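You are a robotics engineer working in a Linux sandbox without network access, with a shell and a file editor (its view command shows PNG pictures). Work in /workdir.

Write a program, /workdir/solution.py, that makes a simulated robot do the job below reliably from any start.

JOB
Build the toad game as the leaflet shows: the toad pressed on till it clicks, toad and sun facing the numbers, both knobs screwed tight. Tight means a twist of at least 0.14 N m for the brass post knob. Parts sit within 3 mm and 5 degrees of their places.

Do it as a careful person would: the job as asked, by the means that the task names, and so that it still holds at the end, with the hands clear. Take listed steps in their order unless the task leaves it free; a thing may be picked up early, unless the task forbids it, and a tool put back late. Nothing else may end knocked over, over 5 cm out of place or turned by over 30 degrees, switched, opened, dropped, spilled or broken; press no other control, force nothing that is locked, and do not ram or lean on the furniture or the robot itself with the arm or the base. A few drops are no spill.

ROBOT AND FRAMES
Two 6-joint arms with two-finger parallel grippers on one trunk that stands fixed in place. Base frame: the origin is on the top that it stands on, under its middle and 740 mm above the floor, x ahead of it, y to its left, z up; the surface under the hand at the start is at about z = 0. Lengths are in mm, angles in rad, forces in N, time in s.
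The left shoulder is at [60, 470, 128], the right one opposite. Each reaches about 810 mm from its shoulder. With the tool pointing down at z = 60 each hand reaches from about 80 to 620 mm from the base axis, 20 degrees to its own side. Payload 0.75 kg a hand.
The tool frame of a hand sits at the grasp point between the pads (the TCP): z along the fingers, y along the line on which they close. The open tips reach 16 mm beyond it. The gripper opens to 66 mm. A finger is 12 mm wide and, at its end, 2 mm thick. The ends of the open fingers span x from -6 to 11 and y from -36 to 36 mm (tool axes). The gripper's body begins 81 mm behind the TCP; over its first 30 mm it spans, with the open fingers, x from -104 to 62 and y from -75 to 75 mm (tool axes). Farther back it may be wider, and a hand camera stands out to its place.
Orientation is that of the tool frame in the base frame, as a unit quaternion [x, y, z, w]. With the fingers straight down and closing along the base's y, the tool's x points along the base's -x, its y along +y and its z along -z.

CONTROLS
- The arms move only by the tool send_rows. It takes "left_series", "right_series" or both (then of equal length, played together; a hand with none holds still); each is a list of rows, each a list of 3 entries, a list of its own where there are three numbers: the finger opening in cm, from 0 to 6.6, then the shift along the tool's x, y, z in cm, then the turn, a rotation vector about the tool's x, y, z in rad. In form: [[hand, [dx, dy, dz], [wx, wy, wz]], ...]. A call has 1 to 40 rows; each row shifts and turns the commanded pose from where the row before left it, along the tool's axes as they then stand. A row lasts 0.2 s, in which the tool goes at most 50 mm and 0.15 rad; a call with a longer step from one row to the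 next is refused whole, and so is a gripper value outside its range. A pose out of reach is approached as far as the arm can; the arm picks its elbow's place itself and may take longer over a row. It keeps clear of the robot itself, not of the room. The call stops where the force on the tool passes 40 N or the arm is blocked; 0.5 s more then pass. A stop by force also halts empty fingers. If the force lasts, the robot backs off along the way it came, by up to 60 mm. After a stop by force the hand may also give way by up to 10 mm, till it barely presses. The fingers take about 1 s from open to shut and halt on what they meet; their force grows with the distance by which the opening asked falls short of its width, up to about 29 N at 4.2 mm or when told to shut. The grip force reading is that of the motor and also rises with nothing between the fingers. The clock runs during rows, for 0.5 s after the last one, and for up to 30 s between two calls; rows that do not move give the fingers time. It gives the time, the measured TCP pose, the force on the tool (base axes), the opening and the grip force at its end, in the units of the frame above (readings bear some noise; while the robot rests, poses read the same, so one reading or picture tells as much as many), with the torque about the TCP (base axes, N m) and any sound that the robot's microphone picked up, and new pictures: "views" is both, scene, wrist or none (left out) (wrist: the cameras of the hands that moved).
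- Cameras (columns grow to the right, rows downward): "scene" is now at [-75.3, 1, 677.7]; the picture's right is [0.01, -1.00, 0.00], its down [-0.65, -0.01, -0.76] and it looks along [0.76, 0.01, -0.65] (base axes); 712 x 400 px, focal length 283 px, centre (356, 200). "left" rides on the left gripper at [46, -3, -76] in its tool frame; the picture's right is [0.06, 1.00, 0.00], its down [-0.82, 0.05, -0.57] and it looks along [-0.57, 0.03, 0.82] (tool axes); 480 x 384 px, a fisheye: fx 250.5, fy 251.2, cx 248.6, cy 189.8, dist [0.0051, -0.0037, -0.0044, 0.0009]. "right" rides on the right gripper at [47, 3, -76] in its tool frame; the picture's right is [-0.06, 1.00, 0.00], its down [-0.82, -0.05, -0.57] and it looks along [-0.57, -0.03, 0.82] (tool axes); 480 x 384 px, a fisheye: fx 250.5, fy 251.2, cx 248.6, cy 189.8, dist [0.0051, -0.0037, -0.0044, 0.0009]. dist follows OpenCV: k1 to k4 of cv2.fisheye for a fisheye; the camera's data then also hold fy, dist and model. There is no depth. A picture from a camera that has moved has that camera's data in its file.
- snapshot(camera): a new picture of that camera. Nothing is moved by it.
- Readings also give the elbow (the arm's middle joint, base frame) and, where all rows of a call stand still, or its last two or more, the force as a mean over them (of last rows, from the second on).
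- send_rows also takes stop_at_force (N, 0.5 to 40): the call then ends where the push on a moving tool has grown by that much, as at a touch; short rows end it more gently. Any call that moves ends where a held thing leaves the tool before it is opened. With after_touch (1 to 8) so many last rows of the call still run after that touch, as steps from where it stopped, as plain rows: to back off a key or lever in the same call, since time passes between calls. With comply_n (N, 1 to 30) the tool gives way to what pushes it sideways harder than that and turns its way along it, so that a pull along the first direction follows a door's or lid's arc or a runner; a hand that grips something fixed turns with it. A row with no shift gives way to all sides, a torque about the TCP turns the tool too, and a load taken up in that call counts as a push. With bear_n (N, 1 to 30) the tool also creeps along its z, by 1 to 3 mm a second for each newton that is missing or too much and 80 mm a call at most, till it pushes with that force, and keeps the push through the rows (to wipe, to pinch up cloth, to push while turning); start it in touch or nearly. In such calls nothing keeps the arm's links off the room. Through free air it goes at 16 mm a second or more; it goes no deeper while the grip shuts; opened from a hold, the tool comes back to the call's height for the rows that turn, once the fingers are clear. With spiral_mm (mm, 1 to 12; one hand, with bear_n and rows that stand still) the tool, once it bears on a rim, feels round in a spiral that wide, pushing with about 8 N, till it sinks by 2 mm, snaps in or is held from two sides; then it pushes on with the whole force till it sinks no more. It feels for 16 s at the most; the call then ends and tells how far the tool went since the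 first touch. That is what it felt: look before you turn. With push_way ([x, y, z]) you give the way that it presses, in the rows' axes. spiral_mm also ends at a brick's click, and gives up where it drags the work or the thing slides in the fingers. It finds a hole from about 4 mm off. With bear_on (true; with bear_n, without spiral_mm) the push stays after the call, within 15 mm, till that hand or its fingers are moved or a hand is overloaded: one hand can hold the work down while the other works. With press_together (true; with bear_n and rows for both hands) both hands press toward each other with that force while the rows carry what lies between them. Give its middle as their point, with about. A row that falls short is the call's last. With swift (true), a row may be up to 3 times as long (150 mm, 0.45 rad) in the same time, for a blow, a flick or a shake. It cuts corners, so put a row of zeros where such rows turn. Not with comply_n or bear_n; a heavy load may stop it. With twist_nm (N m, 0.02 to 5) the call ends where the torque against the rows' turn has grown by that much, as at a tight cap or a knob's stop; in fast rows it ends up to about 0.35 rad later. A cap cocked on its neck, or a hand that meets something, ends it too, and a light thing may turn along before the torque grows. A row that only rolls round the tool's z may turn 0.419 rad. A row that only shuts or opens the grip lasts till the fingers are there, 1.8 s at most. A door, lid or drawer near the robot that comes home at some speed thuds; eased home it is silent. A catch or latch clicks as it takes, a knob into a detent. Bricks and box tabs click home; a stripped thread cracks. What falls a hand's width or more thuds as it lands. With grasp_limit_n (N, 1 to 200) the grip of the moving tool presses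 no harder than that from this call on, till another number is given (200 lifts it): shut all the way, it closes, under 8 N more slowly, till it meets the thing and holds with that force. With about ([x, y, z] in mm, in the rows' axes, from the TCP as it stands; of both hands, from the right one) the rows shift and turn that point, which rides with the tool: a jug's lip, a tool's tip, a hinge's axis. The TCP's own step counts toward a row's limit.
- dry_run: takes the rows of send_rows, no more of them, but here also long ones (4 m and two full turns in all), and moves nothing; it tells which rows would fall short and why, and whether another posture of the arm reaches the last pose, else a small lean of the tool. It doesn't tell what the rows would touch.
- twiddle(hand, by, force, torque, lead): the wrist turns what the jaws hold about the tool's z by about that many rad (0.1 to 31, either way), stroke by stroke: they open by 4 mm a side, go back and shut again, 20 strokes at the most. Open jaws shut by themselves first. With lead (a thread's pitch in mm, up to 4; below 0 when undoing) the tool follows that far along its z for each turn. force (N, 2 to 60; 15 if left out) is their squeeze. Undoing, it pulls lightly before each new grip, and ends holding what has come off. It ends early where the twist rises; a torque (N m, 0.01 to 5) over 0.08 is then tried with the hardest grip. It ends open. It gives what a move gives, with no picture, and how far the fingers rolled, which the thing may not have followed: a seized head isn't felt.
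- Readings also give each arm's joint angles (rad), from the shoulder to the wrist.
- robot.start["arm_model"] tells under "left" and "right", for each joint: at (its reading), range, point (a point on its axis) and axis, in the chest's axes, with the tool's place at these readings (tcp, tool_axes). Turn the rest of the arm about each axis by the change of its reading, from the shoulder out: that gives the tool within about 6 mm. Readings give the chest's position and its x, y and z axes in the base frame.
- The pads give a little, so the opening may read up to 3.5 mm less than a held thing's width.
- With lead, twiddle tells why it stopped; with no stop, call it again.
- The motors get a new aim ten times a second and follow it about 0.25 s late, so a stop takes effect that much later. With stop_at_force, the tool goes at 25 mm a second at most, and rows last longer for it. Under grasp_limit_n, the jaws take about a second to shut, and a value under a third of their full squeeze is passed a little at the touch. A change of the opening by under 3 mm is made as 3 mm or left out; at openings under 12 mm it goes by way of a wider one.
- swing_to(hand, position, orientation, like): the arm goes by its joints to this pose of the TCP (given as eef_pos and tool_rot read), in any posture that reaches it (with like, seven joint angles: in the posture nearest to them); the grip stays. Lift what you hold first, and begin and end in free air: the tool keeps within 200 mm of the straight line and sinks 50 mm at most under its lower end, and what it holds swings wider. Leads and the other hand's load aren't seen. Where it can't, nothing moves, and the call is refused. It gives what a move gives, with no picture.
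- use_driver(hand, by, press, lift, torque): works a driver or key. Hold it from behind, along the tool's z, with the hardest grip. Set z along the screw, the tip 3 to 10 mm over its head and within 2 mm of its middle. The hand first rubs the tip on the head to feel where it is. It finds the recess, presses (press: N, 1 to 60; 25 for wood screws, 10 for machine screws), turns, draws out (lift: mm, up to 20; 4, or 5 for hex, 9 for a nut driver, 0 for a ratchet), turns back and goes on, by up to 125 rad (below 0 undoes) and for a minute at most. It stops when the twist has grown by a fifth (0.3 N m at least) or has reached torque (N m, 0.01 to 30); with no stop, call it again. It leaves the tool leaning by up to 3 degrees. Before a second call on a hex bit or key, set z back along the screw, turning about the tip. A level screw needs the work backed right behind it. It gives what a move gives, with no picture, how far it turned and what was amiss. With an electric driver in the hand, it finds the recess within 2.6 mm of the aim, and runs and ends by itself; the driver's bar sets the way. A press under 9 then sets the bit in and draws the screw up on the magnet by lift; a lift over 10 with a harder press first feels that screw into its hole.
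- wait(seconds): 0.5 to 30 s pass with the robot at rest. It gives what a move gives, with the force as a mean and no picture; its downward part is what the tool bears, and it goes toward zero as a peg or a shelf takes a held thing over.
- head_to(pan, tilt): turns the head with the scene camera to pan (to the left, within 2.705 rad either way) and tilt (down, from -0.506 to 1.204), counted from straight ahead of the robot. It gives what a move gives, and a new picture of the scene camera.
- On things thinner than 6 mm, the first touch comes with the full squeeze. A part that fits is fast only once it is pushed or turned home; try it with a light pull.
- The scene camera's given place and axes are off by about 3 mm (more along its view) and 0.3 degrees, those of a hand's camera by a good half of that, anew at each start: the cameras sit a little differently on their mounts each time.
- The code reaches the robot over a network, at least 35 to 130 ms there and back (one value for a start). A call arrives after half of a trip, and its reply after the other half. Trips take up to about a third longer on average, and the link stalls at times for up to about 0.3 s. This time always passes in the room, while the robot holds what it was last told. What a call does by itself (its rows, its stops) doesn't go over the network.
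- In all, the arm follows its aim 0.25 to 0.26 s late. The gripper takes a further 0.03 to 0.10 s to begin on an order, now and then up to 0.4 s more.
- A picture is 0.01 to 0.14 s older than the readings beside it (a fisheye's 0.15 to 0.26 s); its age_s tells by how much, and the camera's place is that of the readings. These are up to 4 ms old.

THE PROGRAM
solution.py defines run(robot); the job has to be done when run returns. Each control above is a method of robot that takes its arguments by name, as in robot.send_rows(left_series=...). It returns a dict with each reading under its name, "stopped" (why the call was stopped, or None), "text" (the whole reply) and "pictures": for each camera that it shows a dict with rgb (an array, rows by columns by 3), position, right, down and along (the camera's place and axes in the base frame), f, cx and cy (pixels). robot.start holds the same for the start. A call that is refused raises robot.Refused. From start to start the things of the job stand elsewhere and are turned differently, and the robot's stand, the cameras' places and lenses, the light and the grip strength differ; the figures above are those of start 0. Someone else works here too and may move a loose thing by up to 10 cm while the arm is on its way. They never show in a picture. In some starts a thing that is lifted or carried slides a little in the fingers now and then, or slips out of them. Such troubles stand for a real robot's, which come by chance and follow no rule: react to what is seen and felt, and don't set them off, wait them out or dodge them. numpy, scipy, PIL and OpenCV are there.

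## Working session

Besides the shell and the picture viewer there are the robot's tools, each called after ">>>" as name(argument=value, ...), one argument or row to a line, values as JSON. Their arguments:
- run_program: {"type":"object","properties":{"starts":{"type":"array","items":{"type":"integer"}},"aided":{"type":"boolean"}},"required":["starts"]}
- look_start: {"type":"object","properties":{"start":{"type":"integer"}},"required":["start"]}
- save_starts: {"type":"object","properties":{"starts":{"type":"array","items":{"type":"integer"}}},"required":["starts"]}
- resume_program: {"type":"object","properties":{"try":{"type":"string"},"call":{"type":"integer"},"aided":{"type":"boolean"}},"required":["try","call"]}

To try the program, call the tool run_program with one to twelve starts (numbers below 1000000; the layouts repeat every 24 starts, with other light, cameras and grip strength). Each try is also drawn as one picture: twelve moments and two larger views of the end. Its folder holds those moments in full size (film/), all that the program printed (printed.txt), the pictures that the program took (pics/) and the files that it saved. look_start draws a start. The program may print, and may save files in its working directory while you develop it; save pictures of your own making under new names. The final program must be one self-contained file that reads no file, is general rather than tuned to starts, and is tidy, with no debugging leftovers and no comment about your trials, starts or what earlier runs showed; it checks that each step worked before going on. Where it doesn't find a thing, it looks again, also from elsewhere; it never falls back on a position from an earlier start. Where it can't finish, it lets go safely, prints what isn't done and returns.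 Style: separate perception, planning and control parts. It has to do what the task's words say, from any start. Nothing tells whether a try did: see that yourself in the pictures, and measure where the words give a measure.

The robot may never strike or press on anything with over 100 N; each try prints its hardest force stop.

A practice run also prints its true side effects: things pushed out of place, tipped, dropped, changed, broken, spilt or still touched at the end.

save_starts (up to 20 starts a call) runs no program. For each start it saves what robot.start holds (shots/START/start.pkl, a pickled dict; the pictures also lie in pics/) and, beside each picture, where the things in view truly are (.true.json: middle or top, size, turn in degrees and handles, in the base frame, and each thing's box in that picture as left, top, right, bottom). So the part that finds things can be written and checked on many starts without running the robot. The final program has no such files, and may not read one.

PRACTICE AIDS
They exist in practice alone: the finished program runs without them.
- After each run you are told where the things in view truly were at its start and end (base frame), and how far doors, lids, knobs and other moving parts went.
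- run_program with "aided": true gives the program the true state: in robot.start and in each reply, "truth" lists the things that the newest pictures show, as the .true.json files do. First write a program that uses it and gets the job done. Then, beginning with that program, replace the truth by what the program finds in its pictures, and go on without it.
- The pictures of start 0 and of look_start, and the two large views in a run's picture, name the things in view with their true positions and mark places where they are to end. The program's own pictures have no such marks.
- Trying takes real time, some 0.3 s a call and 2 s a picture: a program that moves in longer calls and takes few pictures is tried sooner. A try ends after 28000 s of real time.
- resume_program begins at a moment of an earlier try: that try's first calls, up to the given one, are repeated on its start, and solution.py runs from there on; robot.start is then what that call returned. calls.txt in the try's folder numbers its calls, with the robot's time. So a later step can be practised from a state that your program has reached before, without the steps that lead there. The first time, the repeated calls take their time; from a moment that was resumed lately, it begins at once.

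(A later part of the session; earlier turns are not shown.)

```bash
cd /workdir; sed -n 615,636p runs/064_start303/calls.txt; ls runs/064_start303 | grep "^v6[0-4]"; cat src/f_planner.py
```

```text
615 1017.8 s swing_to
616 1018.5 s send_rows
617 1019.5 s send_rows
618 1021.3 s send_rows
619 1022.3 s wait
620 1022.4 s snapshot
621 1022.5 s snapshot
622 1025.2 s send_rows
623 1026.4 s send_rows
624 1027.5 s wait
625 1027.5 s snapshot
626 1029.3 s send_rows
627 1030.1 s swing_to
628 1030.8 s swing_to
629 1031.6 s swing_to
630 1034.2 s send_rows
631 1035.0 s swing_to
632 1036.0 s send_rows
633 1037.6 s send_rows
634 1038.6 s wait
635 1038.7 s snapshot
636 1045.9 s send_rows
v601.pkl
v601.png
v603.pkl
v603.png
v610.pkl
v610.png
v612.pkl
v612.png
v620.pkl
v620.png
v621.pkl
v621.png
v625.pkl
v625.png
v635.pkl
v635.png
v639.pkl
v639.png
v642.pkl
v642.png
v647.pkl
v647.png
def edge_information(view, item):
    """What a view would tell of an item's pose: 6 x 6, for shifts and for turns times its radius."""
    index, extent = view.edges(item)
    shape = item.shape
    sight = shape.point[index] - apply(inv(item.T), view.T[:3, 3])
    across = unit(np.cross(shape.direction[index], sight))
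    rows = np.c_[across, np.cross(shape.point[index] - shape.centre, across) / shape.radius]
    rows *= view.picture.focal[0] / np.linalg.norm(sight, axis=1)[:, None]
    return rows.T @ (rows * extent[:, None]) / 10


POST_OPENING, POST_RISE, BACK_OFF, LIFT = 44.0, 55.0, 50.0, 25.0
# How far a hand that holds a thing otherwise than planned may seem to reach into what it sets it on.
GRAZE = 2.5


def glide(A, B, swing=None, spacing=12.0):
    """Upright poses from A to B; the yaw changes by `swing`, or else the short way."""
    swing = wrap(yaw_of(B) - yaw_of(A)) if swing is None else swing
    count = math.ceil(max(norm(B[:2, 3] - A[:2, 3]), 170 * abs(swing)) / spacing) + 1
    poses = turn(EZ, yaw_of(A) + np.linspace(0, swing, count))
    poses[:, :2, 3] = np.linspace(A[:2, 3], B[:2, 3], count)
    return poses


def leading(flags):
    """How many of the flags along the last axis are true before the first false one."""
    return np.cumprod(flags, axis=-1).sum(-1)


class Planner:
    """Chooses postures, paths and grasps for the arms among the things of the scene."""
    GAZE, PULL_COST = 17 * DEG, 3.0

    def __init__(self, scene, arms):
        self.scene, self.arms, self.random = scene, arms, np.random.default_rng(0)

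    def other(self, arm):
        return self.arms[arm is self.arms[0]]

    def obstacles(self, arm=None, without=(), later=()):
        """The trunk and what stands on the table; with an arm, also the other arm and its load, now and in later postures."""
        placed = [(TRUNK_SHAPE, np.eye(4))] + [(thing.shape, thing.T) for thing in self.scene.things if not thing.held and thing not in without]
        if arm is None:
            return Obstacles(placed)
        other = self.other(arm)
        figure = other.figure(without)
        return Obstacles(placed, np.vstack([np.c_[figure.centres(q), figure.radii] for q in (other.posture, *later)]))

    def path(self, arm, goal):
        figure, obstacles = arm.figure(), self.obstacles(arm)
        return plan_path(figure, obstacles, arm.posture, goal) if obstacles.clearance(figure, goal)[0] > -2 else None

    def elbow_room(self, arm, poses):
        """The least free space between the arms when one has its tool at some poses."""
        other, postures = self.other(arm), np.array([arm.posture_for(T) for T in poses])
        mine, theirs = arm.figure(), other.figure()
        return min(np.min(cdist(centres, theirs.centres(other.posture)) - theirs.radii - mine.radii[:, None]) for centres in mine.centres(postures))

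    def rise(self, arm):
        """By how much a hand has to go straight up for what it holds to be clear."""
        heights, obstacles = span(LIFT, 85, 5), self.obstacles()
        load = apply(arm.load.T, shape_balls(arm.load.shape)[:, :3])
        gaps = obstacles.gaps(load + heights[:, None, None] * EZ, 0.0).min(1)
        return heights[np.argmax(np.minimum(gaps, 7))]

    def roll_room(self, arm, thing, opening):
        """How far a hand that is round a thing can turn back, and on, about its own axis."""
        angles = arm.linkage.signs[5] * np.outer((-1, 1), span(0.1, 5.6, 0.1)).ravel()
        postures = arm.posture_for(moved(arm.T, 12 * EZ)) + np.outer(angles, np.eye(6)[5])
        free = self.obstacles(arm, [thing]).clearance(Figure(arm.linkage, opening), postures) > 6
        return 0.1 * np.maximum(leading((free & (np.sign(angles) * postures[:, 5] < 2.65)).reshape(2, -1)), 1)

    def has_room(self, arm, T):
        """Whether an arm gets to a pose without touching anything but with its load."""
        posture = arm.posture_for(T)
        within = np.all((posture > JOINT_LOW - 0.05) & (posture < JOINT_HIGH + 0.05))
        return within and self.obstacles().clearance(Figure(arm.linkage, arm.opening), arm.linkage.joints(T, limited=False))[0] > -2 * GRAZE

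    def gazes(self, arm, target, distances, lowest_deg, later=()):
        """Postures, clear of everything, in which the hand's camera has a point in the open part of its picture."""
        cameras = combos(pose(position=target), turns(EZ, 24), turns(EY, 13, 90 + lowest_deg, 180), turns(EZ, 30),
                         slide(-EZ, distances), turn(EX, -self.GAZE))
        postures = arm.linkage.joints(cameras @ inv(arm.mount.T))
        postures = postures[np.isfinite(postures).all(1) & (np.abs(postures[:, 3]) < 1.5)]
        postures = postures[self.random.permutation(len(postures))[:500]]
        return postures[self.obstacles(arm, later=later).clearance(arm.figure(), postures) > 22]

    def prospect(self, arm, posture):
        """The view that the arm's camera would have in a posture."""
        return View(arm.picture, [Link(arm.linkage.tool(posture)), arm.mount], self.scene.things + self.other(arm).items(), arm.blind())

    def viewpoint(self, arm, thing, unlike):
        """A posture from which the arm's camera tells much of a large thing; it differs from others, or else is near."""
        postures = self.gazes(arm, thing.middle, (250, 300), 48)
        if not len(postures):
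            raise Trouble(f"the {arm.side} arm has no room to look at the {thing.kind}")
        costs = joint_distance(postures, arm.posture) / 500
        if len(unlike):
            costs = -np.min([np.linalg.norm(postures - q, axis=1) for q in unlike], axis=0) * 3

        def gain(k):
            return np.linalg.slogdet(np.eye(6) + edge_information(self.prospect(arm, postures[k]), thing))[1] / 2 - costs[k]

        return postures[max(np.argsort(costs[:48])[:12], key=gain)]

    def watch_post(self, arm, thing, target, views, postures, facing):
        """Of some postures, the one on another side of a point than earlier views that adds most to them about a thing;
        if it is to be facing, it is not edge-on to a board."""
        sides = unit(apply(arm.linkage.tool(postures), [arm.mount.T[:3, 3]])[:, 0] - target)
        likeness = np.max([sides @ unit(view.T[:3, 3] - target) for view in views], axis=0)
        if facing and thing.kind in RACKS:
            likeness += 3 * np.maximum(math.sin(25 * DEG) - np.abs(sides @ thing.T[:3, 1]), 0) ** 0.5
        postures = postures[likeness <= max(math.cos(30 * DEG), np.sort(likeness)[:8].max())]
        known = np.eye(6) + sum(edge_information(view, thing) for view in views)

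        def gain(posture):
            blur = np.trace(np.linalg.inv(known + edge_information(self.prospect(arm, posture), thing)))
            return -math.log(blur) - joint_distance(posture, arm.posture) / 700

        return max(postures[np.argsort(joint_distance(postures[:150], arm.posture))[:50]], key=gain)

    def watch_posts(self, arm, thing, target, views, count, later):
        """So many postures from which to look at a thing near a point; the most telling comes last, for the arm stays there."""
        near, posts = 85 + thing.shape.radius * 0.7, []
        choices = (self.gazes(arm, target, near + np.add(extra, (0, 30, 70)), 15, later) for extra in (0, 90, 180))
        postures = next((choice for choice in choices if len(choice) > 3), None)
        while postures is not None and len(posts) < count:
            planned = [self.prospect(arm, post) for post in posts]
            posts.insert(0, self.watch_post(arm, thing, target, views + planned, postures, facing=not posts))
        return posts

    def outlook(self, arm, points):
        """The posture from which the arm's camera sees most of many points of the ground."""
        def seen(posture):
            return np.mean(self.prospect(arm, posture).shows_well(points)) - joint_distance(posture, arm.posture) / 8000

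        return max(self.gazes(arm, points.mean(0), (210, 260, 310), 50)[:24], key=seen, default=None)

    def press_post(self, toad):
        """The arm, and the tool's pose on the toad, with which the fingertips best press on its back."""
        tools = pinches(shift(z=44), (90, 270), (-30, -20, 20, 30)) @ shift(z=-7)
        tools, obstacles, options = tools[tools[:, 1, 2] < 0], self.obstacles(without=[toad]), []
        for arm in self.arms:
            postures = arm.linkage.joints(np.array([toad.T @ shift(z=height) @ tools for height in (0, 35)]))
            usable = np.isfinite(postures).all(axis=(0, 2)) & (obstacles.clearance(Figure(arm.linkage, 24), postures[0]) > 4)
            costs = strain(postures).max(0) + joint_distance(postures[0], arm.posture) / 200
            options += [(cost, arm, tool) for cost, tool in zip(costs[usable], tools[usable])]
        if not options:
            raise Trouble("no hand gets at the toad's back")
        return min(options, key=lambda option: option[0])[1:]

    def free_spot(self, arm):
        """A spot of the bare table, in easy reach and with room all round, on which an arm can set its load down."""
        shape, obstacles = arm.load.shape, self.obstacles(arm)
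        laid = shape.laid(pose(arm.load.T[:3, :3])[None])[0]
        poses = combos(grid_poses((260, 560), (-500, 500), 25), turns(EZ, 40), flat(0, 0, yaw_of(laid)) if tilt_of(laid) < 10 * DEG else laid)
        postures = arm.linkage.joints(moved(poses, 12 * EZ) @ inv(arm.load.in_hand))
        room = obstacles.gaps(apply(poses, shape_balls(shape)[:, :3]), 0.0, table=-np.inf).min(1)
        reach = np.linalg.norm(poses[:, :2, 3] - arm.linkage.shoulder[:2], axis=1)
        merits = room + 5 * np.minimum(obstacles.clearance(arm.figure(), postures), 11) - 3 * strain(postures) - np.abs(reach - 320) / 15
        merits += 3 * self.random.random(len(poses)) - joint_distance(postures, arm.posture) / 150
        return Spot(None, poses[np.argmax(np.nan_to_num(merits, nan=-np.inf))])

    def work_site(self):
        """Where the arms reach all of the cabinet: between the trays, its back to the robot, as near as there is room."""
        y = np.mean([tray.T[1, 3] for tray in self.scene.all("board tray", "deck tray")])
        poses = np.array([flat(x, y, math.pi / 2) for x in span(430, 470, 5)])
        return poses[np.argmax(np.r_[self.crowding(poses[:-1]) <= 12, True])]

    def crowding(self, poses):
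        """For poses of the cabinet: how far it would push into the trays, and three times that for other things."""
        worst = np.zeros(len(poses))
        for thing in self.scene.things:
            if thing.kind != "cabinet" and thing.carrier is None:
                tray = thing.kind in FURNITURE
                points = apply(thing.T, shape_balls(thing.shape)[:, :3] if thing.kind in SMALL else thing.shape.point[::3])
                points = points[(points[:, 2] < STUD_Z) & (np.abs(points[:, 1] - poses[0, 1, 3]) < 300)]
                if len(points):
                    inside = np.min(SHAPES["cabinet"].high[:2] - np.abs(apply(inv(poses), points)[..., :2]), axis=2).max(1)
                    worst += np.maximum(inside + 2, 0) if tray else 3 * np.maximum(inside + 8, 0)
        return worst

    def cabinet_tracks(self, goal):
        """Tracks along which the cabinet may slide to a goal: to a spot with room, round there, and on; by their cost."""
        start, options = self.scene.one("cabinet").T, []
        short = wrap(yaw_of(goal) - yaw_of(start))
        swings = (short, short - math.copysign(2 * math.pi, short))[:1 + (abs(short) > 140 * DEG)]
        for swing, spot in itertools.product(swings, [start, goal, *grid_poses((0, 120), (-45, 45), 15) @ goal]):
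            first, last = (flat(*spot[:2, 3], yaw_of(T)) for T in (start, goal))
            track = np.vstack([glide(start, first), glide(first, last, swing)[1:], glide(last, goal)[1:]])
            options.append((self.crowding(track[::2]).max() + 0.25 * len(track) + 0.03 * spot[0, 3], track))
        return sorted(options, key=lambda option: option[0])

    def post_grips(self, track):
        """Grips on two posts, one for each arm, with which the cabinet can go farthest along a track; and how far."""
        cabinet, choices = self.scene.one("cabinet"), []
        grips = pinches([shift(*post, POST_Z - 20) for post in POSTS], (0, 90, 180, 270), (0, 20, -20, 35, -35))
        carried = [thing for thing in self.scene.things if cabinet.link in thing.chain]
        others, own = self.obstacles(without=carried), Obstacles([(thing.shape, track[0] @ inv(cabinet.T) @ thing.T) for thing in carried])
        for arm in self.arms:
            figure, tools = Figure(arm.linkage, POST_OPENING), track[None] @ grips[:, None]
            postures, above = (arm.linkage.joints(moved(tools, height * EZ)) for height in (0, POST_RISE))
            steady = np.abs(np.diff(postures, axis=1, prepend=postures[:, :1])).max(2) < 0.35
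            steady[:, 0] &= np.minimum(own.clearance(figure, postures[:, 0]), own.clearance(figure, above[:, 0])) > 3
            counts = leading(steady & np.isfinite(above).all(2))
            counts = [leading(others.clearance(figure, q[:count]) > 6) for q, count in zip(postures, counts)]
            choices.append([(count, grip, figure.centres(q[:count]), figure.radii) for count, grip, q in zip(counts, grips, postures) if count > 1])
        best, most = (0, None), 0
        pairs = sorted(itertools.product(*choices), key=lambda pair: -min(pair[0][0], pair[1][0]))
        for (count_a, grip_a, balls_a, radii), (count_b, grip_b, balls_b, _) in pairs:
            lean = 0.5 * (grip_a[2, 2] + grip_b[2, 2] + 2) / (1 - math.cos(20 * DEG))
            if min(count_a, count_b) - lean > most and norm(grip_a[:2, 3] - grip_b[:2, 3]) > 100:
                count = leading([np.min(cdist(a, b) - radii - radii[:, None]) > 12 for a, b in zip(balls_a, balls_b)])
                if count - lean > most:
                    best, most = (count, (grip_a, grip_b)), count - lean
        return best

    def pulls_along(self, track):
        """The pulls, each a stretch and its grips, that take the cabinet along a track; None if it would get stuck."""
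        count, grips = self.post_grips(track)
        if count == len(track):
            return [(track, grips)]
        later = self.pulls_along(track[count - 1:]) if count > 3 else None
        return later and [(track[:count], grips), *later]

    def next_pull(self, goal):
        """The first pull on the cabinet's best way to a goal."""
        best, least = None, math.inf
        for cost, track in self.cabinet_tracks(goal):
            if cost + self.PULL_COST * (best is not None and len(best) - 1) > least:
                break
            pulls = self.pulls_along(track)
            if pulls and cost + self.PULL_COST * len(pulls) < least:
                best, least = pulls, cost + self.PULL_COST * len(pulls)
        if best is None:
            raise Trouble("there is no way to slide the cabinet to its place")
        return best[0]
```

```bash
cd /workdir; cat src/h_station.py; cat src/e_kinematics.py
```

```text
# =============================================================================
# CONTROL: the arms and cameras
# =============================================================================
class Arm:
    """One arm: its readings, what is believed of its true pose, and what it holds.

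    The true pose follows from the read joint angles, their constant errors, and a drift that holds
    near the posture in which it was last seen. Postures are true joint angles.
    """
    # In rad: for each 100 mm of the hand's lever about a joint, and the least friction.
    SAG, DRAG, FRICTION = 1e-3 * np.array([(0, 4.1, 2.0, 9.0, 4.0, 0), (0, 2.6, 2.0, 0, 0, 0), (2.6, 4.0, 3.0, 2.0, 2.2, 2.5)])
    DRIFT_MM, DRIFT_DEG, DRIFT_REACH, DRIFT_SHARED = 2.0, 0.5, 350.0, 45.0

    def __init__(self, side, start):
        self.side = side
        self.linkage = Linkage(np.add(start["chest position"], start["arm_model"][side]["point"][1]))
        self.errors = [Link(np.eye(4)) for _ in JOINT_AXES]
        self.picture, self.commanded, self.adrift = Picture(start["pictures"][side]), self.reported(start), True
        self.nominal_mount = inv(self.commanded) @ self.picture.reported
        self.mount, self.drift = Link(self.nominal_mount), Link(np.eye(4))
        self.bias, self.ways = np.zeros(6), np.zeros(6)
        self.read, self.drift_origin, self.anchor = np.zeros(6), np.zeros(6), (np.zeros(6), np.eye(4))
        self.asked, self.load, self.tare, self._blinds = OPEN, None, np.eye(4), {}
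        self.note(start)
        self.sight_fingers()

    def sight_fingers(self):
        """Finds the camera's true place on the hand from the fingers' edges in its picture."""
        fingers = Item(Shape(finger_solids(self.opening), 1.5), [])
        matches = fit([(View(self.picture, [self.mount], [fingers]), fingers)], {self.mount: (2.5, 0.2)}, (11, 8, 5.6, *COARSE_FIT))
        self.mount.set(self.mount.T if support(matches) > 0.55 else self.nominal_mount)

    def reported(self, reply):
        return pose(Rotation.from_quat(reply[self.side + "_tool_rot"]).as_matrix(), reply[self.side + "_eef_pos"])

    def note(self, reply):
        self.opening, self.force = reply[self.side + "_grip_width"], np.array(reply[self.side + "_force"])
        self.reading = self.reported(reply)
        self.twist = -self.reading[:3, 2] @ reply[self.side + "_ft_torque"]
        self.note_pose(self.reading @ self.tare)

    def note_picture(self, picture):
        """The camera's place is given more finely than the tool's, so later readings are counted from it."""
        self.tare = inv(self.reading) @ picture.reported @ inv(self.nominal_mount)
        self.note_pose(self.reading @ self.tare)

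    def note_pose(self, T):
        read = self.linkage.joints(T, limited=False)
        if joint_distance(read, self.read) < 0.15:
            return
        drift, self.read = self.drift_at(read + self.offsets), read
        if joint_distance(self.posture, self.drift_origin) > self.DRIFT_SHARED:
            self.drift, self.drift_origin = Link(drift), self.posture
        joints = [Link(length @ turn(axis, angle)) for length, axis, angle in zip(self.linkage.lengths, JOINT_AXES, self.linkage.signs * read)]
        self.chain = [*itertools.chain(*zip(joints, self.errors)), Link(shift(z=HAND)), self.drift]

    @property
    def offsets(self):
        return self.linkage.signs * [rotvec(link.T) @ axis for link, axis in zip(self.errors, JOINT_AXES)]

    @property
    def posture(self):
        return self.read + self.offsets

    @property
    def T(self):
        return chain_pose(self.chain)

    def _kept(self, posture):
        return math.exp(-(joint_distance(posture, self.anchor[0]) / self.DRIFT_REACH) ** 2)

    def drift_at(self, posture):
        if self.drift.covariance.any():
            self.anchor = (self.posture, self.drift.T)
        return blend(np.eye(4), self.anchor[1], self._kept(posture))

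    @property
    def free(self):
        doubt = math.sqrt(1 - 0.85 * self._kept(self.posture) ** 2) if not self.drift.covariance.any() else 1.0
        return {self.drift: (self.DRIFT_MM * doubt, self.DRIFT_DEG * doubt)}

    def posture_for(self, T):
        """The posture that brings the tool truly to a pose."""
        rough = self.linkage.joints(T, limited=False)
        return self.linkage.joints(T @ inv(self.drift_at(rough)), limited=False)

    def miss(self, T):
        """How far the pads are from where a pose of the tool has them; or the foot of a load, whose height counts less."""
        if self.load is None:
            return max(norm(apply(self.T, PAD) - apply(T, PAD)), 60 * gap_between(self.T, T)[1])
        marks = apply(self.load.in_hand, self.load.shape.marks)
        return np.abs((apply(self.T, marks) - apply(T, marks)) * (1, 1, 0.35)).max()

    def figure(self, without=()):
        opening = max(self.opening, self.asked)
        if self.load is None or self.load in without:
            return Figure(self.linkage, opening)
        return Figure(self.linkage, opening, self.load.shape, self.load.in_hand)

    def items(self):
        hand = hand_shape(2 * round(self.opening / 2))
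        return [Item(UPPER_ARM_SHAPE, self.chain[:4]), Item(FOREARM_SHAPE, self.chain[:6]), Item(hand, self.chain)]

    def blind(self):
        """Where the fingers stand in the picture of the hand's camera."""
        key = round(self.opening)
        if key not in self._blinds:
            fingers = Item(Shape(finger_solids(key), 8.0), [])
            depth = View(self.picture, [self.mount]).depth_map([fingers], step=2)
            self._blinds[key] = cv2.dilate(np.isfinite(depth).astype(np.uint8), np.ones((9, 9), np.uint8))
        return self._blinds[key]

    def lags(self, postures):
        """How far gravity draws each joint beyond its command, and how far friction holds it back."""
        frames = self.linkage.frames(postures)
        hand = frames[5][..., :3, 3] + 70 * frames[5][..., :3, 2]
        levers = self.linkage.signs * np.stack([np.sum(np.cross(EZ, hand - T[..., :3, 3]) * (T[..., :3, :3] @ axis), axis=-1)
                                                for T, axis in zip(frames, JOINT_AXES)], axis=-1) / 100
        return self.SAG * levers + self.bias, np.maximum(self.DRAG * np.abs(levers), self.FRICTION)

    @property
    def slack(self):
        """The joint angles to command so that the arm stays where it is without strain."""
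        return self.read - self.lags(self.read)[0]

    def commands(self, postures):
        """The poses to command so that the joints, which lag by their friction, pass through these postures."""
        lag = self.read - self.linkage.joints(self.commanded, limited=False)
        rest, self.ways, course = self.read, np.zeros(6), []
        for goal, sag, friction in zip(postures - self.offsets, *self.lags(postures)):
            moving = np.abs(goal - rest) * JOINT_WEIGHT > 0.15
            self.ways = np.where(moving, np.sign(goal - rest), self.ways)
            lag = np.where(moving, sag - self.ways * friction, lag)
            rest = np.where(moving, goal, rest)
            course.append(rest - lag)
        return self.linkage.tool(np.array(course))

    def learn(self, goal):
        """Corrects the joints' lags by how far a free move has missed its goal."""
        self.bias = self.bias + 0.25 * np.clip(self.posture - goal, -0.012, 0.012) * np.abs(self.ways)

    def unlearn(self):
        """Keeps only so much of that correction as holds in any posture."""
        self.bias = np.clip(self.bias, -0.006, 0.006)


def eased(effort):
    """The shares of a move that are done after each row, for a move that would take so many rows at full pace."""
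    count = max(1, math.floor(effort))
    while True:
        k = np.arange(count)
        speeds = np.minimum(1, np.minimum(k + 1, count - k) / 3)
        if speeds.sum() >= effort:
            return np.cumsum(speeds) / speeds.sum()
        count += 1


class Station:
    """The robot: it plays motions and takes views."""
    MM_PER_RAD, CALM_S, BLOCKED_MM = 290.0, 0.5, 4.0

    def __init__(self, robot, scene):
        self.robot, self.scene = robot, scene
        self.arms = [Arm(side, robot.start) for side in ("left", "right")]
        self.head, self.whites, self.swaying, self.sounds = Link(np.eye(4)), {}, False, ""

    def order(self, control, **arguments):
        """Calls a control of the robot and notes its readings."""
        try:
            reply = getattr(self.robot, control)(**arguments)
        except self.robot.Refused as refusal:
            raise Trouble(f"the robot refused {control}: {refusal}") from None
        self.swaying = True
        self.sounds += "".join(line for line in reply["text"].splitlines() if line.startswith("heard"))
        for arm in self.arms:
            arm.note(reply)
        return reply

    def check_loads(self):
        """Notices when the fingers have lost what they held."""
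        for arm in self.arms:
            thing = arm.load
            if thing is not None and thing.held and thing.carrier.arm is arm and arm.opening < 0.4 * thing.carrier.width:
                self.scene.forget(thing)
                arm.load = None
                raise Trouble(f"the {thing.kind} slipped out of the {arm.side} hand")

    def look(self, arm=None):
        """A view through a hand's camera, or through the scene camera."""
        camera = "scene" if arm is None else arm.side
        if self.swaying or any(other.load for other in self.arms):
            self.order("wait", seconds=self.CALM_S)
            self.swaying = False
            self.check_loads()
        picture = Picture(self.robot.snapshot(camera=camera)["pictures"][camera])
        if arm is not None:
            arm.note_picture(picture)
        items = [thing.as_now() for thing in self.scene.things]
        items += [item for other in self.arms if other is not arm for item in other.items()]
        if arm is None:
            view = View(picture, [Link(picture.reported), Link(self.head.T)], items)
            view.free = {view.chain[1]: (1.0, 0.1)}
        else:
            view = View(picture, arm.chain + [arm.mount], items, arm.blind(), arm.free)
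            if not arm.drift.covariance.any():
                self.scene.align(view, arm.drift)
        picture.white = self.whites.get(camera, picture.white)
        self.scene.balance(view)
        self.whites[camera] = picture.white
        return view

    def play(self, courses, **options):
        """Commands the arms through poses, one a row if they are near enough; returns why they stopped short, if they did."""
        def steps(arm, poses):
            return np.round([step_between(A, B) for A, B in zip([arm.commanded, *poses], poses)], 9)

        def rows_needed(step):
            return int(max(norm(step[:3]) / 49, norm(step[3:]) / (0.147 if step[:5].any() else 0.415))) + 1

        counts = np.max([[rows_needed(step) for step in steps(arm, course)] for arm, course in courses.items()], axis=0)
        series = {arm: steps(arm, [blend(A, B, (k + 1) / count) for A, B, count in zip([arm.commanded, *course], course, counts)
                                   for k in range(count)]) for arm, course in courses.items()}
        for first in range(0, counts.sum(), 40):
            rows = {arm.side + "_series": [[arm.asked / 10, (step[:3] / 10).tolist(), step[3:].tolist()] for step in rows[first:first + 40]]
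                    for arm, rows in series.items()}
            reply = self.order("send_rows", **rows, **options)
            if reply["stopped"]:
                break
        for arm, course in courses.items():
            arm.commanded, arm.adrift = (arm.reported(reply), True) if reply["stopped"] else (course[-1], arm.adrift)
        self.check_loads()
        return reply["stopped"]

    def roll(self, arm, angle, pace, **options):
        """Turns a hand about its own axis, at a pace in rad a row; returns why it stopped short, if it did."""
        angles = np.linspace(0, angle, math.ceil(abs(angle) / pace) + 1)[1:]
        return self.play({arm: arm.commanded @ turn(EZ, angles)}, **options)

    def swing(self, arm, T):
        """Commands an arm by its joints to a near pose, which it follows more exactly than a row."""
        like = np.insert(arm.linkage.joints(T, limited=False), 2, 0)
        reply = self.order("swing_to", hand=arm.side, position=T[:3, 3].tolist(), like=like.tolist(),
                           orientation=Rotation.from_matrix(T[:3, :3]).as_quat().tolist())
        arm.commanded, arm.adrift = (arm.reported(reply), True) if reply["stopped"] else (T, False)
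        return reply["stopped"]

    def creep(self, courses):
        """Like play, but one pose after the other by the joints, as far as the robot allows that."""
        for arm, course in courses.items():
            for T in course:
                try:
                    stopped = self.swing(arm, T)
                except Trouble:
                    stopped = self.play({arm: [T]})
                self.check_loads()
                if stopped:
                    return stopped
        return None

    def recentre(self, arm):
        """Makes the commanded pose known again, at one in which the arm stays without strain."""
        arm.adrift = False
        self.swing(arm, arm.linkage.tool(arm.slack))

    def follow(self, paths, pace=32.0, free=True, exact=False):
        """Moves the arms along closely spaced postures, at a pace in mm a row; returns why they stopped short."""
        efforts = []
        for arm, path in paths.items():
            tools = arm.linkage.tool(path)
            angles = Rotation.from_matrix((inv(tools[:-1]) @ tools[1:])[:, :3, :3]).magnitude()
            efforts += [np.linalg.norm(np.diff(tools[:, :3, 3], axis=0), axis=1), angles * self.MM_PER_RAD]
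        marks = np.r_[0, np.cumsum(np.max(efforts, axis=0) + 1e-6)] / pace
        times = eased(marks[-1]) * marks[-1]
        courses = {arm: arm.commands(np.array([np.interp(times, marks, joint) for joint in path.T]).T) for arm, path in paths.items()}
        stopped = self.creep(courses) if exact else self.play(courses)
        for arm, path in paths.items() if free and not stopped else ():
            arm.learn(path[-1])
        return stopped

    def line(self, arm, T):
        """Postures along which the tool goes straight from where it is to a pose."""
        distance, angle = gap_between(arm.T, T)
        start, goal = arm.linkage.tool(arm.posture), arm.linkage.tool(arm.posture_for(T))
        shares = np.linspace(0, 1, 2 + int(max(distance, angle * self.MM_PER_RAD) / 5))
        return arm.linkage.joints(np.array([blend(start, goal, share) for share in shares]), limited=False)

    def settle(self, arm, T, tolerance, tries):
        """Brings the tool straight to a pose, and corrects till it is there; returns by how much it misses."""
        for _ in range(tries):
            if arm.miss(T) < tolerance:
                break
            if self.follow({arm: self.line(arm, T)}, pace=16.0, exact=gap_between(arm.T, T)[0] < 7):
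                raise Trouble(f"the {arm.side} hand met something")
        if arm.miss(T) > self.BLOCKED_MM:
            arm.unlearn()
        return arm.miss(T)

    def relax(self, arm):
        """Takes the strain off a hand that presses on something, without moving it."""
        if arm.adrift:
            self.recentre(arm)
        else:
            self.play({arm: [arm.linkage.tool(arm.slack)]})

    def bear(self, arm, force, rows=10, **options):
        """Pushes straight down with a force."""
        self.play({arm: [arm.commanded] * rows}, bear_n=force, push_way=(-arm.T[2, :3]).tolist(), **options)
        arm.adrift = True

    def set_fingers(self, arms, opening):
        for arm in arms:
            arm.asked = opening
        self.play({arm: [arm.commanded] for arm in arms})
# =============================================================================
# PLANNING: kinematics, clearance and paths
# =============================================================================
def balls_along(start, end, radius):
    count = math.ceil(norm(np.subtract(end, start)) / (1.1 * radius)) + 1
    return [(*centre, radius) for centre in np.linspace(start, end, count)]


UPPER_BALLS = np.array(balls_along((0, 0, 70), (0, 0, 260), 25) + balls_along((10, 0, 295), UPPER_ARM, 38))
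FOREARM_BALLS = np.array(balls_along((0, 0, 30), (0, 0, 60), 38) + balls_along((0, 0, 90), (0, 0, 180), 25)
                         + balls_along((0, 0, 210), (0, 0, 300), 38))
BODY_BALLS = np.array(balls_along((0, 0, -170), (0, 0, -130), 38) + balls_along((3, -52, -97), (3, 52, -97), 29)
                      + [(-78, 0, -126, 34), (-48, 0, -126, 22), (50, 0, -79, 17), (32, 0, -82, 13)])
FINGER_BALLS = np.array([(x, 0.1 * (14 - z) + radius, z, radius) for z, xs, radius in (
    (14, (-2.5, 1.2, 4.8, 8.5), 1.8), (10, (-3.5, 0.7, 4.8, 9), 2.0), (5, (-3.5, 0.7, 4.8, 9), 2.5), (-1, (-4.5, 2.2, 9), 3.4),
    (-8, (-5.5, 2, 9.5), 4.4), (-16, (-7.5, 1.2, 10), 5.6), (-26, (-9.5, 0.5, 10.5), 7.0), (-38, (-12, 0, 12), 8.7),
    (-52, (-15, 1, 17), 10.5), (-68, (-9, 9), 11.5)) for x in xs])


def finger_balls(opening):
    return np.vstack([(FINGER_BALLS + (0, opening / 2, 0, 0)) * (1, side, 1, 1) for side in SIGNS])


@functools.cache
def shape_balls(shape):
    """Points of a shape's skin and edges, far enough apart to be few."""
    points = np.vstack([shape.corners, shape.point, shape.skin])
    _, first = np.unique(np.round(points / max(7.0, shape.radius / 7)), axis=0, return_index=True)
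    return np.c_[points[first], np.zeros(len(first))]


class Figure:
    """An arm as balls: links and body with a safety margin, fingers at an opening, and what they hold."""
    LINK_MARGIN, BODY_MARGIN = 8.0, 3.0

    def __init__(self, linkage, opening, load=None, grip=None):
        self.linkage = linkage
        hand = [BODY_BALLS + (0, 0, 0, self.BODY_MARGIN), finger_balls(opening)]
        if load is not None:
            balls = shape_balls(load)
            hand.append(np.c_[apply(grip, balls[:, :3]), balls[:, 3]])
        margin = (0, 0, 0, self.LINK_MARGIN)
        self.groups = {1: UPPER_BALLS + margin, 2: FOREARM_BALLS + margin, 6: np.vstack(hand)}
        self.radii = np.concatenate([balls[:, 3] for balls in self.groups.values()])

    def centres(self, q):
        frames = self.linkage.frames(q)
        return np.concatenate([apply(frames[k], balls[:, :3]) for k, balls in self.groups.items()], axis=-2)


class Obstacles:
    """The table, shapes at poses as their boxes, and balls."""
    FAR = 40.0

    def __init__(self, placed, balls=None):
        self.groups = [(inv(T), shape, inv(shape.box_poses)) for shape, T in placed]
        self.balls = balls

    def gaps(self, centres, radii, table=0.0):
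        """The free space round each ball, told up to FAR; the table is taken to be at a height."""
        points, radii = centres.reshape(-1, 3), np.broadcast_to(radii, centres.shape[:-1]).ravel()
        gaps = np.minimum(points[:, 2] - table - radii, self.FAR)
        for back, shape, box_backs in self.groups:
            local = apply(back, points)
            outside = np.maximum(np.maximum(shape.low - local, local - shape.high), 0)
            near = np.flatnonzero(np.linalg.norm(outside, axis=1) - radii < gaps)
            if len(near):
                beyond = np.abs(apply(box_backs, local[near])) - shape.box_halves[:, None]
                distance = np.linalg.norm(np.maximum(beyond, 0), axis=2) + np.minimum(beyond.max(2), 0)
                gaps[near] = np.minimum(gaps[near], distance.min(0) - radii[near])
        if self.balls is not None:
            gaps = np.minimum(gaps, (cdist(points, self.balls[:, :3]) - self.balls[:, 3]).min(1) - radii)
        return gaps.reshape(centres.shape[:-1])

    def floor(self, points):
        """The height of the highest surface over or under each point."""
        heights = np.zeros(len(points))
        for back, shape, _ in self.groups:
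            tops, down = apply(back, np.c_[points[:, :2], np.full(len(points), 400.0)]), -back[None, :3, 2]
            for solid in shape.solids:
                near = np.flatnonzero(np.linalg.norm(np.cross(tops - solid.centre, down), axis=1) < solid.radius)
                enter, leave = solid.crossing(tops[near], down)
                local, met = tops[near] + enter[:, None] * down, enter < leave
                for x, y, radius, _, _ in shape.holes:
                    met &= np.hypot(local[:, 0] - x, local[:, 1] - y) > radius
                heights[near[met]] = np.maximum(heights[near[met]], 400 - enter[met])
        return heights

    def clearance(self, figure, qs):
        """The least free space round the figure in each posture; -inf for one that is nan or has the wrist over the shoulder."""
        qs = np.atleast_2d(qs)
        least = np.full(len(qs), -np.inf)
        valid = np.flatnonzero(np.isfinite(qs).all(1) & (Linkage.outreach(qs) > 70))
        for k in range(0, len(valid), 64):
            batch = valid[k:k + 64]
            least[batch] = self.gaps(figure.centres(qs[batch]), figure.radii).min(1)
        return least


def joint_distance(a, b):
    """About how far the arm's farthest point travels between two postures."""
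    return np.linalg.norm((a - b) * JOINT_WEIGHT, axis=-1)


def joint_line(a, b, spacing=10.0):
    return np.linspace(a, b, math.ceil(joint_distance(a, b) / spacing) + 2)


def plan_path(figure, obstacles, start, goal, margin=16.0, rounds=400):
    """Postures from start to goal between which straight joint moves are free; None if none are found.

    The margin fades in from what the two ends have themselves.
    """
    at_start, at_goal = np.minimum(obstacles.clearance(figure, np.array([start, goal])) - 1.0, margin)

    def free(a, b):
        line = joint_line(a, b)
        needed = np.minimum(margin, np.minimum(at_start + 0.12 * joint_distance(line, start), at_goal + 0.12 * joint_distance(line, goal)))
        return all(np.all(obstacles.clearance(figure, line[k::step]) >= needed[k::step]) for k, step in ((2, 4), (0, 4), (1, 2)))

    def raised(q):
        postures = figure.linkage.joints(np.array([moved(figure.linkage.tool(q), h * EZ) for h in (40, 80, 130)]))
        return [p for p in (*postures, q - (0, 0.12, 0, 0, 0, 0), q - (0, 0.3, 0, 0, 0, 0)) if np.isfinite(p).all()]

    if free(start, goal):
        return [start, goal]
    random = np.random.default_rng(0)
    trees = [[[start]], [[goal]]]
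    seeds = [q for pair in itertools.zip_longest(raised(start), raised(goal)) for q in pair if q is not None]
    for k in range(rounds):
        spread = np.array([0.3, 0.25, 0.3, 0.4, 0.3, 0.5]) * (1 + k / 100)
        sample = start + random.random() * (goal - start) + spread * random.normal(size=6) - (0, 0.25, 0, 0, 0, 0)
        sample = seeds[k] if k < len(seeds) else np.clip(sample, JOINT_LOW, JOINT_HIGH)
        if obstacles.clearance(figure, sample)[0] < min(margin, max(at_start, at_goal)):
            continue
        branches = []
        for tree in trees:
            nearest = sorted(tree, key=lambda branch: joint_distance(branch[-1], sample))[:2]
            branches.append(next((branch + [sample] for branch in nearest if free(branch[-1], sample)), None))
            tree += [branches[-1]] if branches[-1] else []
        if all(branches):
            path, k = branches[0] + branches[1][-2::-1], 0
            while k < len(path) - 2:
                if free(path[k], path[k + 2]):
                    del path[k + 1]
                else:
                    k += 1
            return path
    return None
```

```bash
cd /workdir; cat tools/mv.py; cat tools/mm.py; ls tools; python3 tools/mm.py 064_start303 2 1.4 620 621 625 635 && echo ok
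```

```text
import glob
for _f in sorted(glob.glob('/workdir/src/*.py'))+['/workdir/tools/hook.py']: exec(compile(open(_f).read(),_f,'exec'))
def tool_of(st,h): return pose(Rotation.from_quat(st[h+'_tool_rot']).as_matrix(),st[h+'_eef_pos'])
def onplane(pic,T,px,axis,val):
    r=pic.rays(px)@T[:3,:3].T; t=(val-T[axis,3])/r[...,axis]; return T[:3,3]+t[...,None]*r
def gridded(pic,s=2,roi=None,gamma=0.5,step=20):
    x0,y0,w,h=roi or (0,0,pic.width,pic.height)
    im=(255*(pic.rgb[y0:y0+h,x0:x0+w,::-1]/255.)**gamma).astype(np.uint8); im=cv2.resize(im,None,fx=s,fy=s,interpolation=cv2.INTER_CUBIC)
    for x in range(-(-x0//step)*step,x0+w,step):
        cv2.putText(im,str(x),(int((x-x0+.5)*s)-10,10),0,0.33,(0,255,255),1)
        for y in range(-(-y0//step)*step,y0+h,step): cv2.circle(im,(int((x-x0+.5)*s),int((y-y0+.5)*s)),1,(0,0,255),-1)
    for y in range(-(-y0//step)*step,y0+h,step): cv2.putText(im,str(y),(0,int((y-y0+.5)*s)+4),0,0.33,(0,255,255),1)
    return im
def rectify(v,T,a,b,axes='xz',at=0.0,s=4,gamma=.7,step=10):
    A,B=np.meshgrid(np.arange(a[0],a[1],1/s),np.arange(b[1],b[0],-1/s)); Q=np.full(A.shape+(3,),float(at)); Q[...,'xyz'.index(axes[0])]=A; Q[...,'xyz'.index(axes[1])]=B
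    im=cv2.remap(v.picture.rgb[:,:,::-1].copy(),v.pixels(apply(T,Q)).astype(np.float32),None,cv2.INTER_CUBIC); im=(255*(im/255.)**gamma).astype(np.uint8)
    for x in range(int(np.ceil(a[0]/step))*step,a[1],step):
        for y in range(int(np.ceil(b[0]/step))*step,b[1],step): cv2.circle(im,(int((x-a[0])*s),int((b[1]-y)*s)),2 if x%(5*step)==0 and y%(5*step)==0 else 1,(255,0,0) if x==0 or y==0 else (0,255,0),-1)
    return im
def zoom(v,thing,size=110,s=3,gamma=.75,lines=True,items=None):
    u=v.pixels(thing.middle if hasattr(thing,'middle') else thing)
    return draw(v,s,gamma,(u[0]-size/2,u[1]-size/2,size,size),(items or [thing]) if lines else [])
def truth_poses(things):
    out=[]
    for t in things:
        k=KN.get(t['name']) or ('board tray' if t['centre'][1]>0 else 'deck tray'); sh=SHAPES[k]; c=t['centre']
        T=flat(c[0],c[1],t['yaw']*DEG,t['foot_top_z'][0])@shift(-sh.centre[0],-sh.centre[1])
        out.append((k,T,t['tilt']))
    return out
def layout(s):
    th={}
    for n in (s%24,s%24+24):
      for f in glob.glob(f'/workdir/shots/{n}/pics/000_*.true.json'):
        for t in json.load(open(f))['things']:
            if not any(k[0]==t['name'] and norm(np.subtract(k[1],t['centre']))<4 for k in th): th[(t['name'],tuple(t['centre']))]=t
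    out=truth_poses(th.values()); ks=[o[0] for o in out]; get=lambda k:[o[1] for o in out if o[0]==k][0]
    if 'board tray' not in ks: out.append(('board tray',get('sun board')@shift(0,-122,-5),0))
    if 'deck tray' not in ks: out.append(('deck tray',get('deck')@shift(0,-50,-23),0))
    if 'leaflet' not in ks: out.append(('leaflet',flat(200,0,90*DEG),0))
    return out
class Fake:
    Refused=Exception
    def __init__(s,n): s.start=pickle.load(open(f'/workdir/shots/{n}/start.pkl','rb'))
    def snapshot(s,camera): return s.start
def bundle(pairs,free,build,Pm,names,spreads,sd=2.0):
    from scipy.spatial import cKDTree
    col={l:6*k for k,l in enumerate(free)}; n=6*len(free); N=n+len(names); P0=dict(Pm)
    stiff=np.concatenate([np.r_[np.broadcast_to(mm,3),np.broadcast_to(dg,3)*DEG] for mm,dg in free.values()])**-2.0
    for sp in spreads:
        sh=build(Pm); Dp=[]
        for k in names:
            Q=dict(Pm); Q[k]+=0.01; s2=build(Q); d,j=cKDTree(s2.point).query(sh.point); dd=(s2.point[j]-sh.point)/0.01; dd[d>0.05]=0; Dp.append(dd)
        Dp=np.array(Dp); H=np.diag(np.r_[stiff,np.full(len(names),sd**-2)]); g=np.r_[stiff*np.concatenate([step_between(l.T,l.home) for l in free]),[(P0[k]-Pm[k])/sd**2 for k in names]]; ee=[]
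        for v,it,tag in pairs:
            if tag: it.shape=sh
        for v,it,tag in pairs:
            m=EdgeMatch(v,it)
            if not len(m.points): continue
            m.seek(math.ceil(2.5*sp)); miss,share,local=m.residuals(sp); cam=v.T
            pull=np.einsum('ni,nij->nj',m.normal,v.picture.slopes(local))@cam[:3,:3].T
            Jm=np.zeros((len(miss),N)); link_slopes(it.chain,1,apply(cam,local),pull,col,Jm); link_slopes(v.chain,-1,apply(cam,local),pull,col,Jm)
            if tag: Jm[:,n:]=np.einsum('knj,nj->nk',Dp[:,m.index],pull@it.T[:3,:3]); ee.append(support([m]))
            W=Jm.T*(share*m.extent/(10*sp**2)); H+=W@Jm; g+=W@miss
        C=np.linalg.inv(H); st=C@g
        for l,k in col.items(): l.T=l.T@step_pose(st[k:k+6])
        for k,d in zip(names,st[n:]): Pm[k]+=float(d)
    sh=build(Pm)
    for v,it,tag in pairs:
        if tag: it.shape=sh
    print('support %.2f'%np.mean(ee),' '.join('%s=%.2f(%.2f)'%(k,Pm[k],s) for k,s in zip(names,np.sqrt(np.diag(C)[n:]))))
import sys,cv2,numpy as np
d=sys.argv[1]; cols=int(sys.argv[2]); sc=float(sys.argv[3]); ims=[cv2.resize(cv2.imread('/workdir/runs/%s/v%s.png'%(d,n)),None,fx=sc,fy=sc,interpolation=cv2.INTER_AREA) for n in sys.argv[4:]]
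h=max(i.shape[0] for i in ims); w=max(i.shape[1] for i in ims); M=np.zeros((-(-len(ims)//cols)*h,cols*w,3),np.uint8)
for k,i in enumerate(ims): M[k//cols*h:k//cols*h+i.shape[0],k%cols*w:k%cols*w+i.shape[1]]=i
cv2.imwrite('/workdir/view/a.png',M)
__pycache__
all.sh
build.py
crop.py
dev.py
ed.py
hook.py
kin.py
lg.sh
m1.py
m2.py
m3.py
m4.py
m5.py
m6.py
m7.py
m8.py
mc.py
mm.py
mont.py
mv.py
old_geometry.py
old_vision.py
plot.py
rp.py
sim.py
st_ins.py
t1.py
t10.py
t11.py
t12.py
t13.py
t14.py
t15.py
t16.py
t17.py
t18.py
t19.py
t2.py
t20.py
t21.py
t22.py
t23.py
t24.py
t25.py
t26.py
t27.py
t28.py
t3.py
t30.py
t4.py
t5.py
t6.py
t7.py
t8.py
t9.py
tab.py
x_drag.py
x_drop.py
x_err.py
x_fit.py
x_fric.py
x_full.py
x_haul.py
x_k2.py
x_k3.py
x_knob.py
x_lag.py
x_model.py
x_near.py
x_r.py
x_survey.py
x_thr.py
x_wig.py
ok
```

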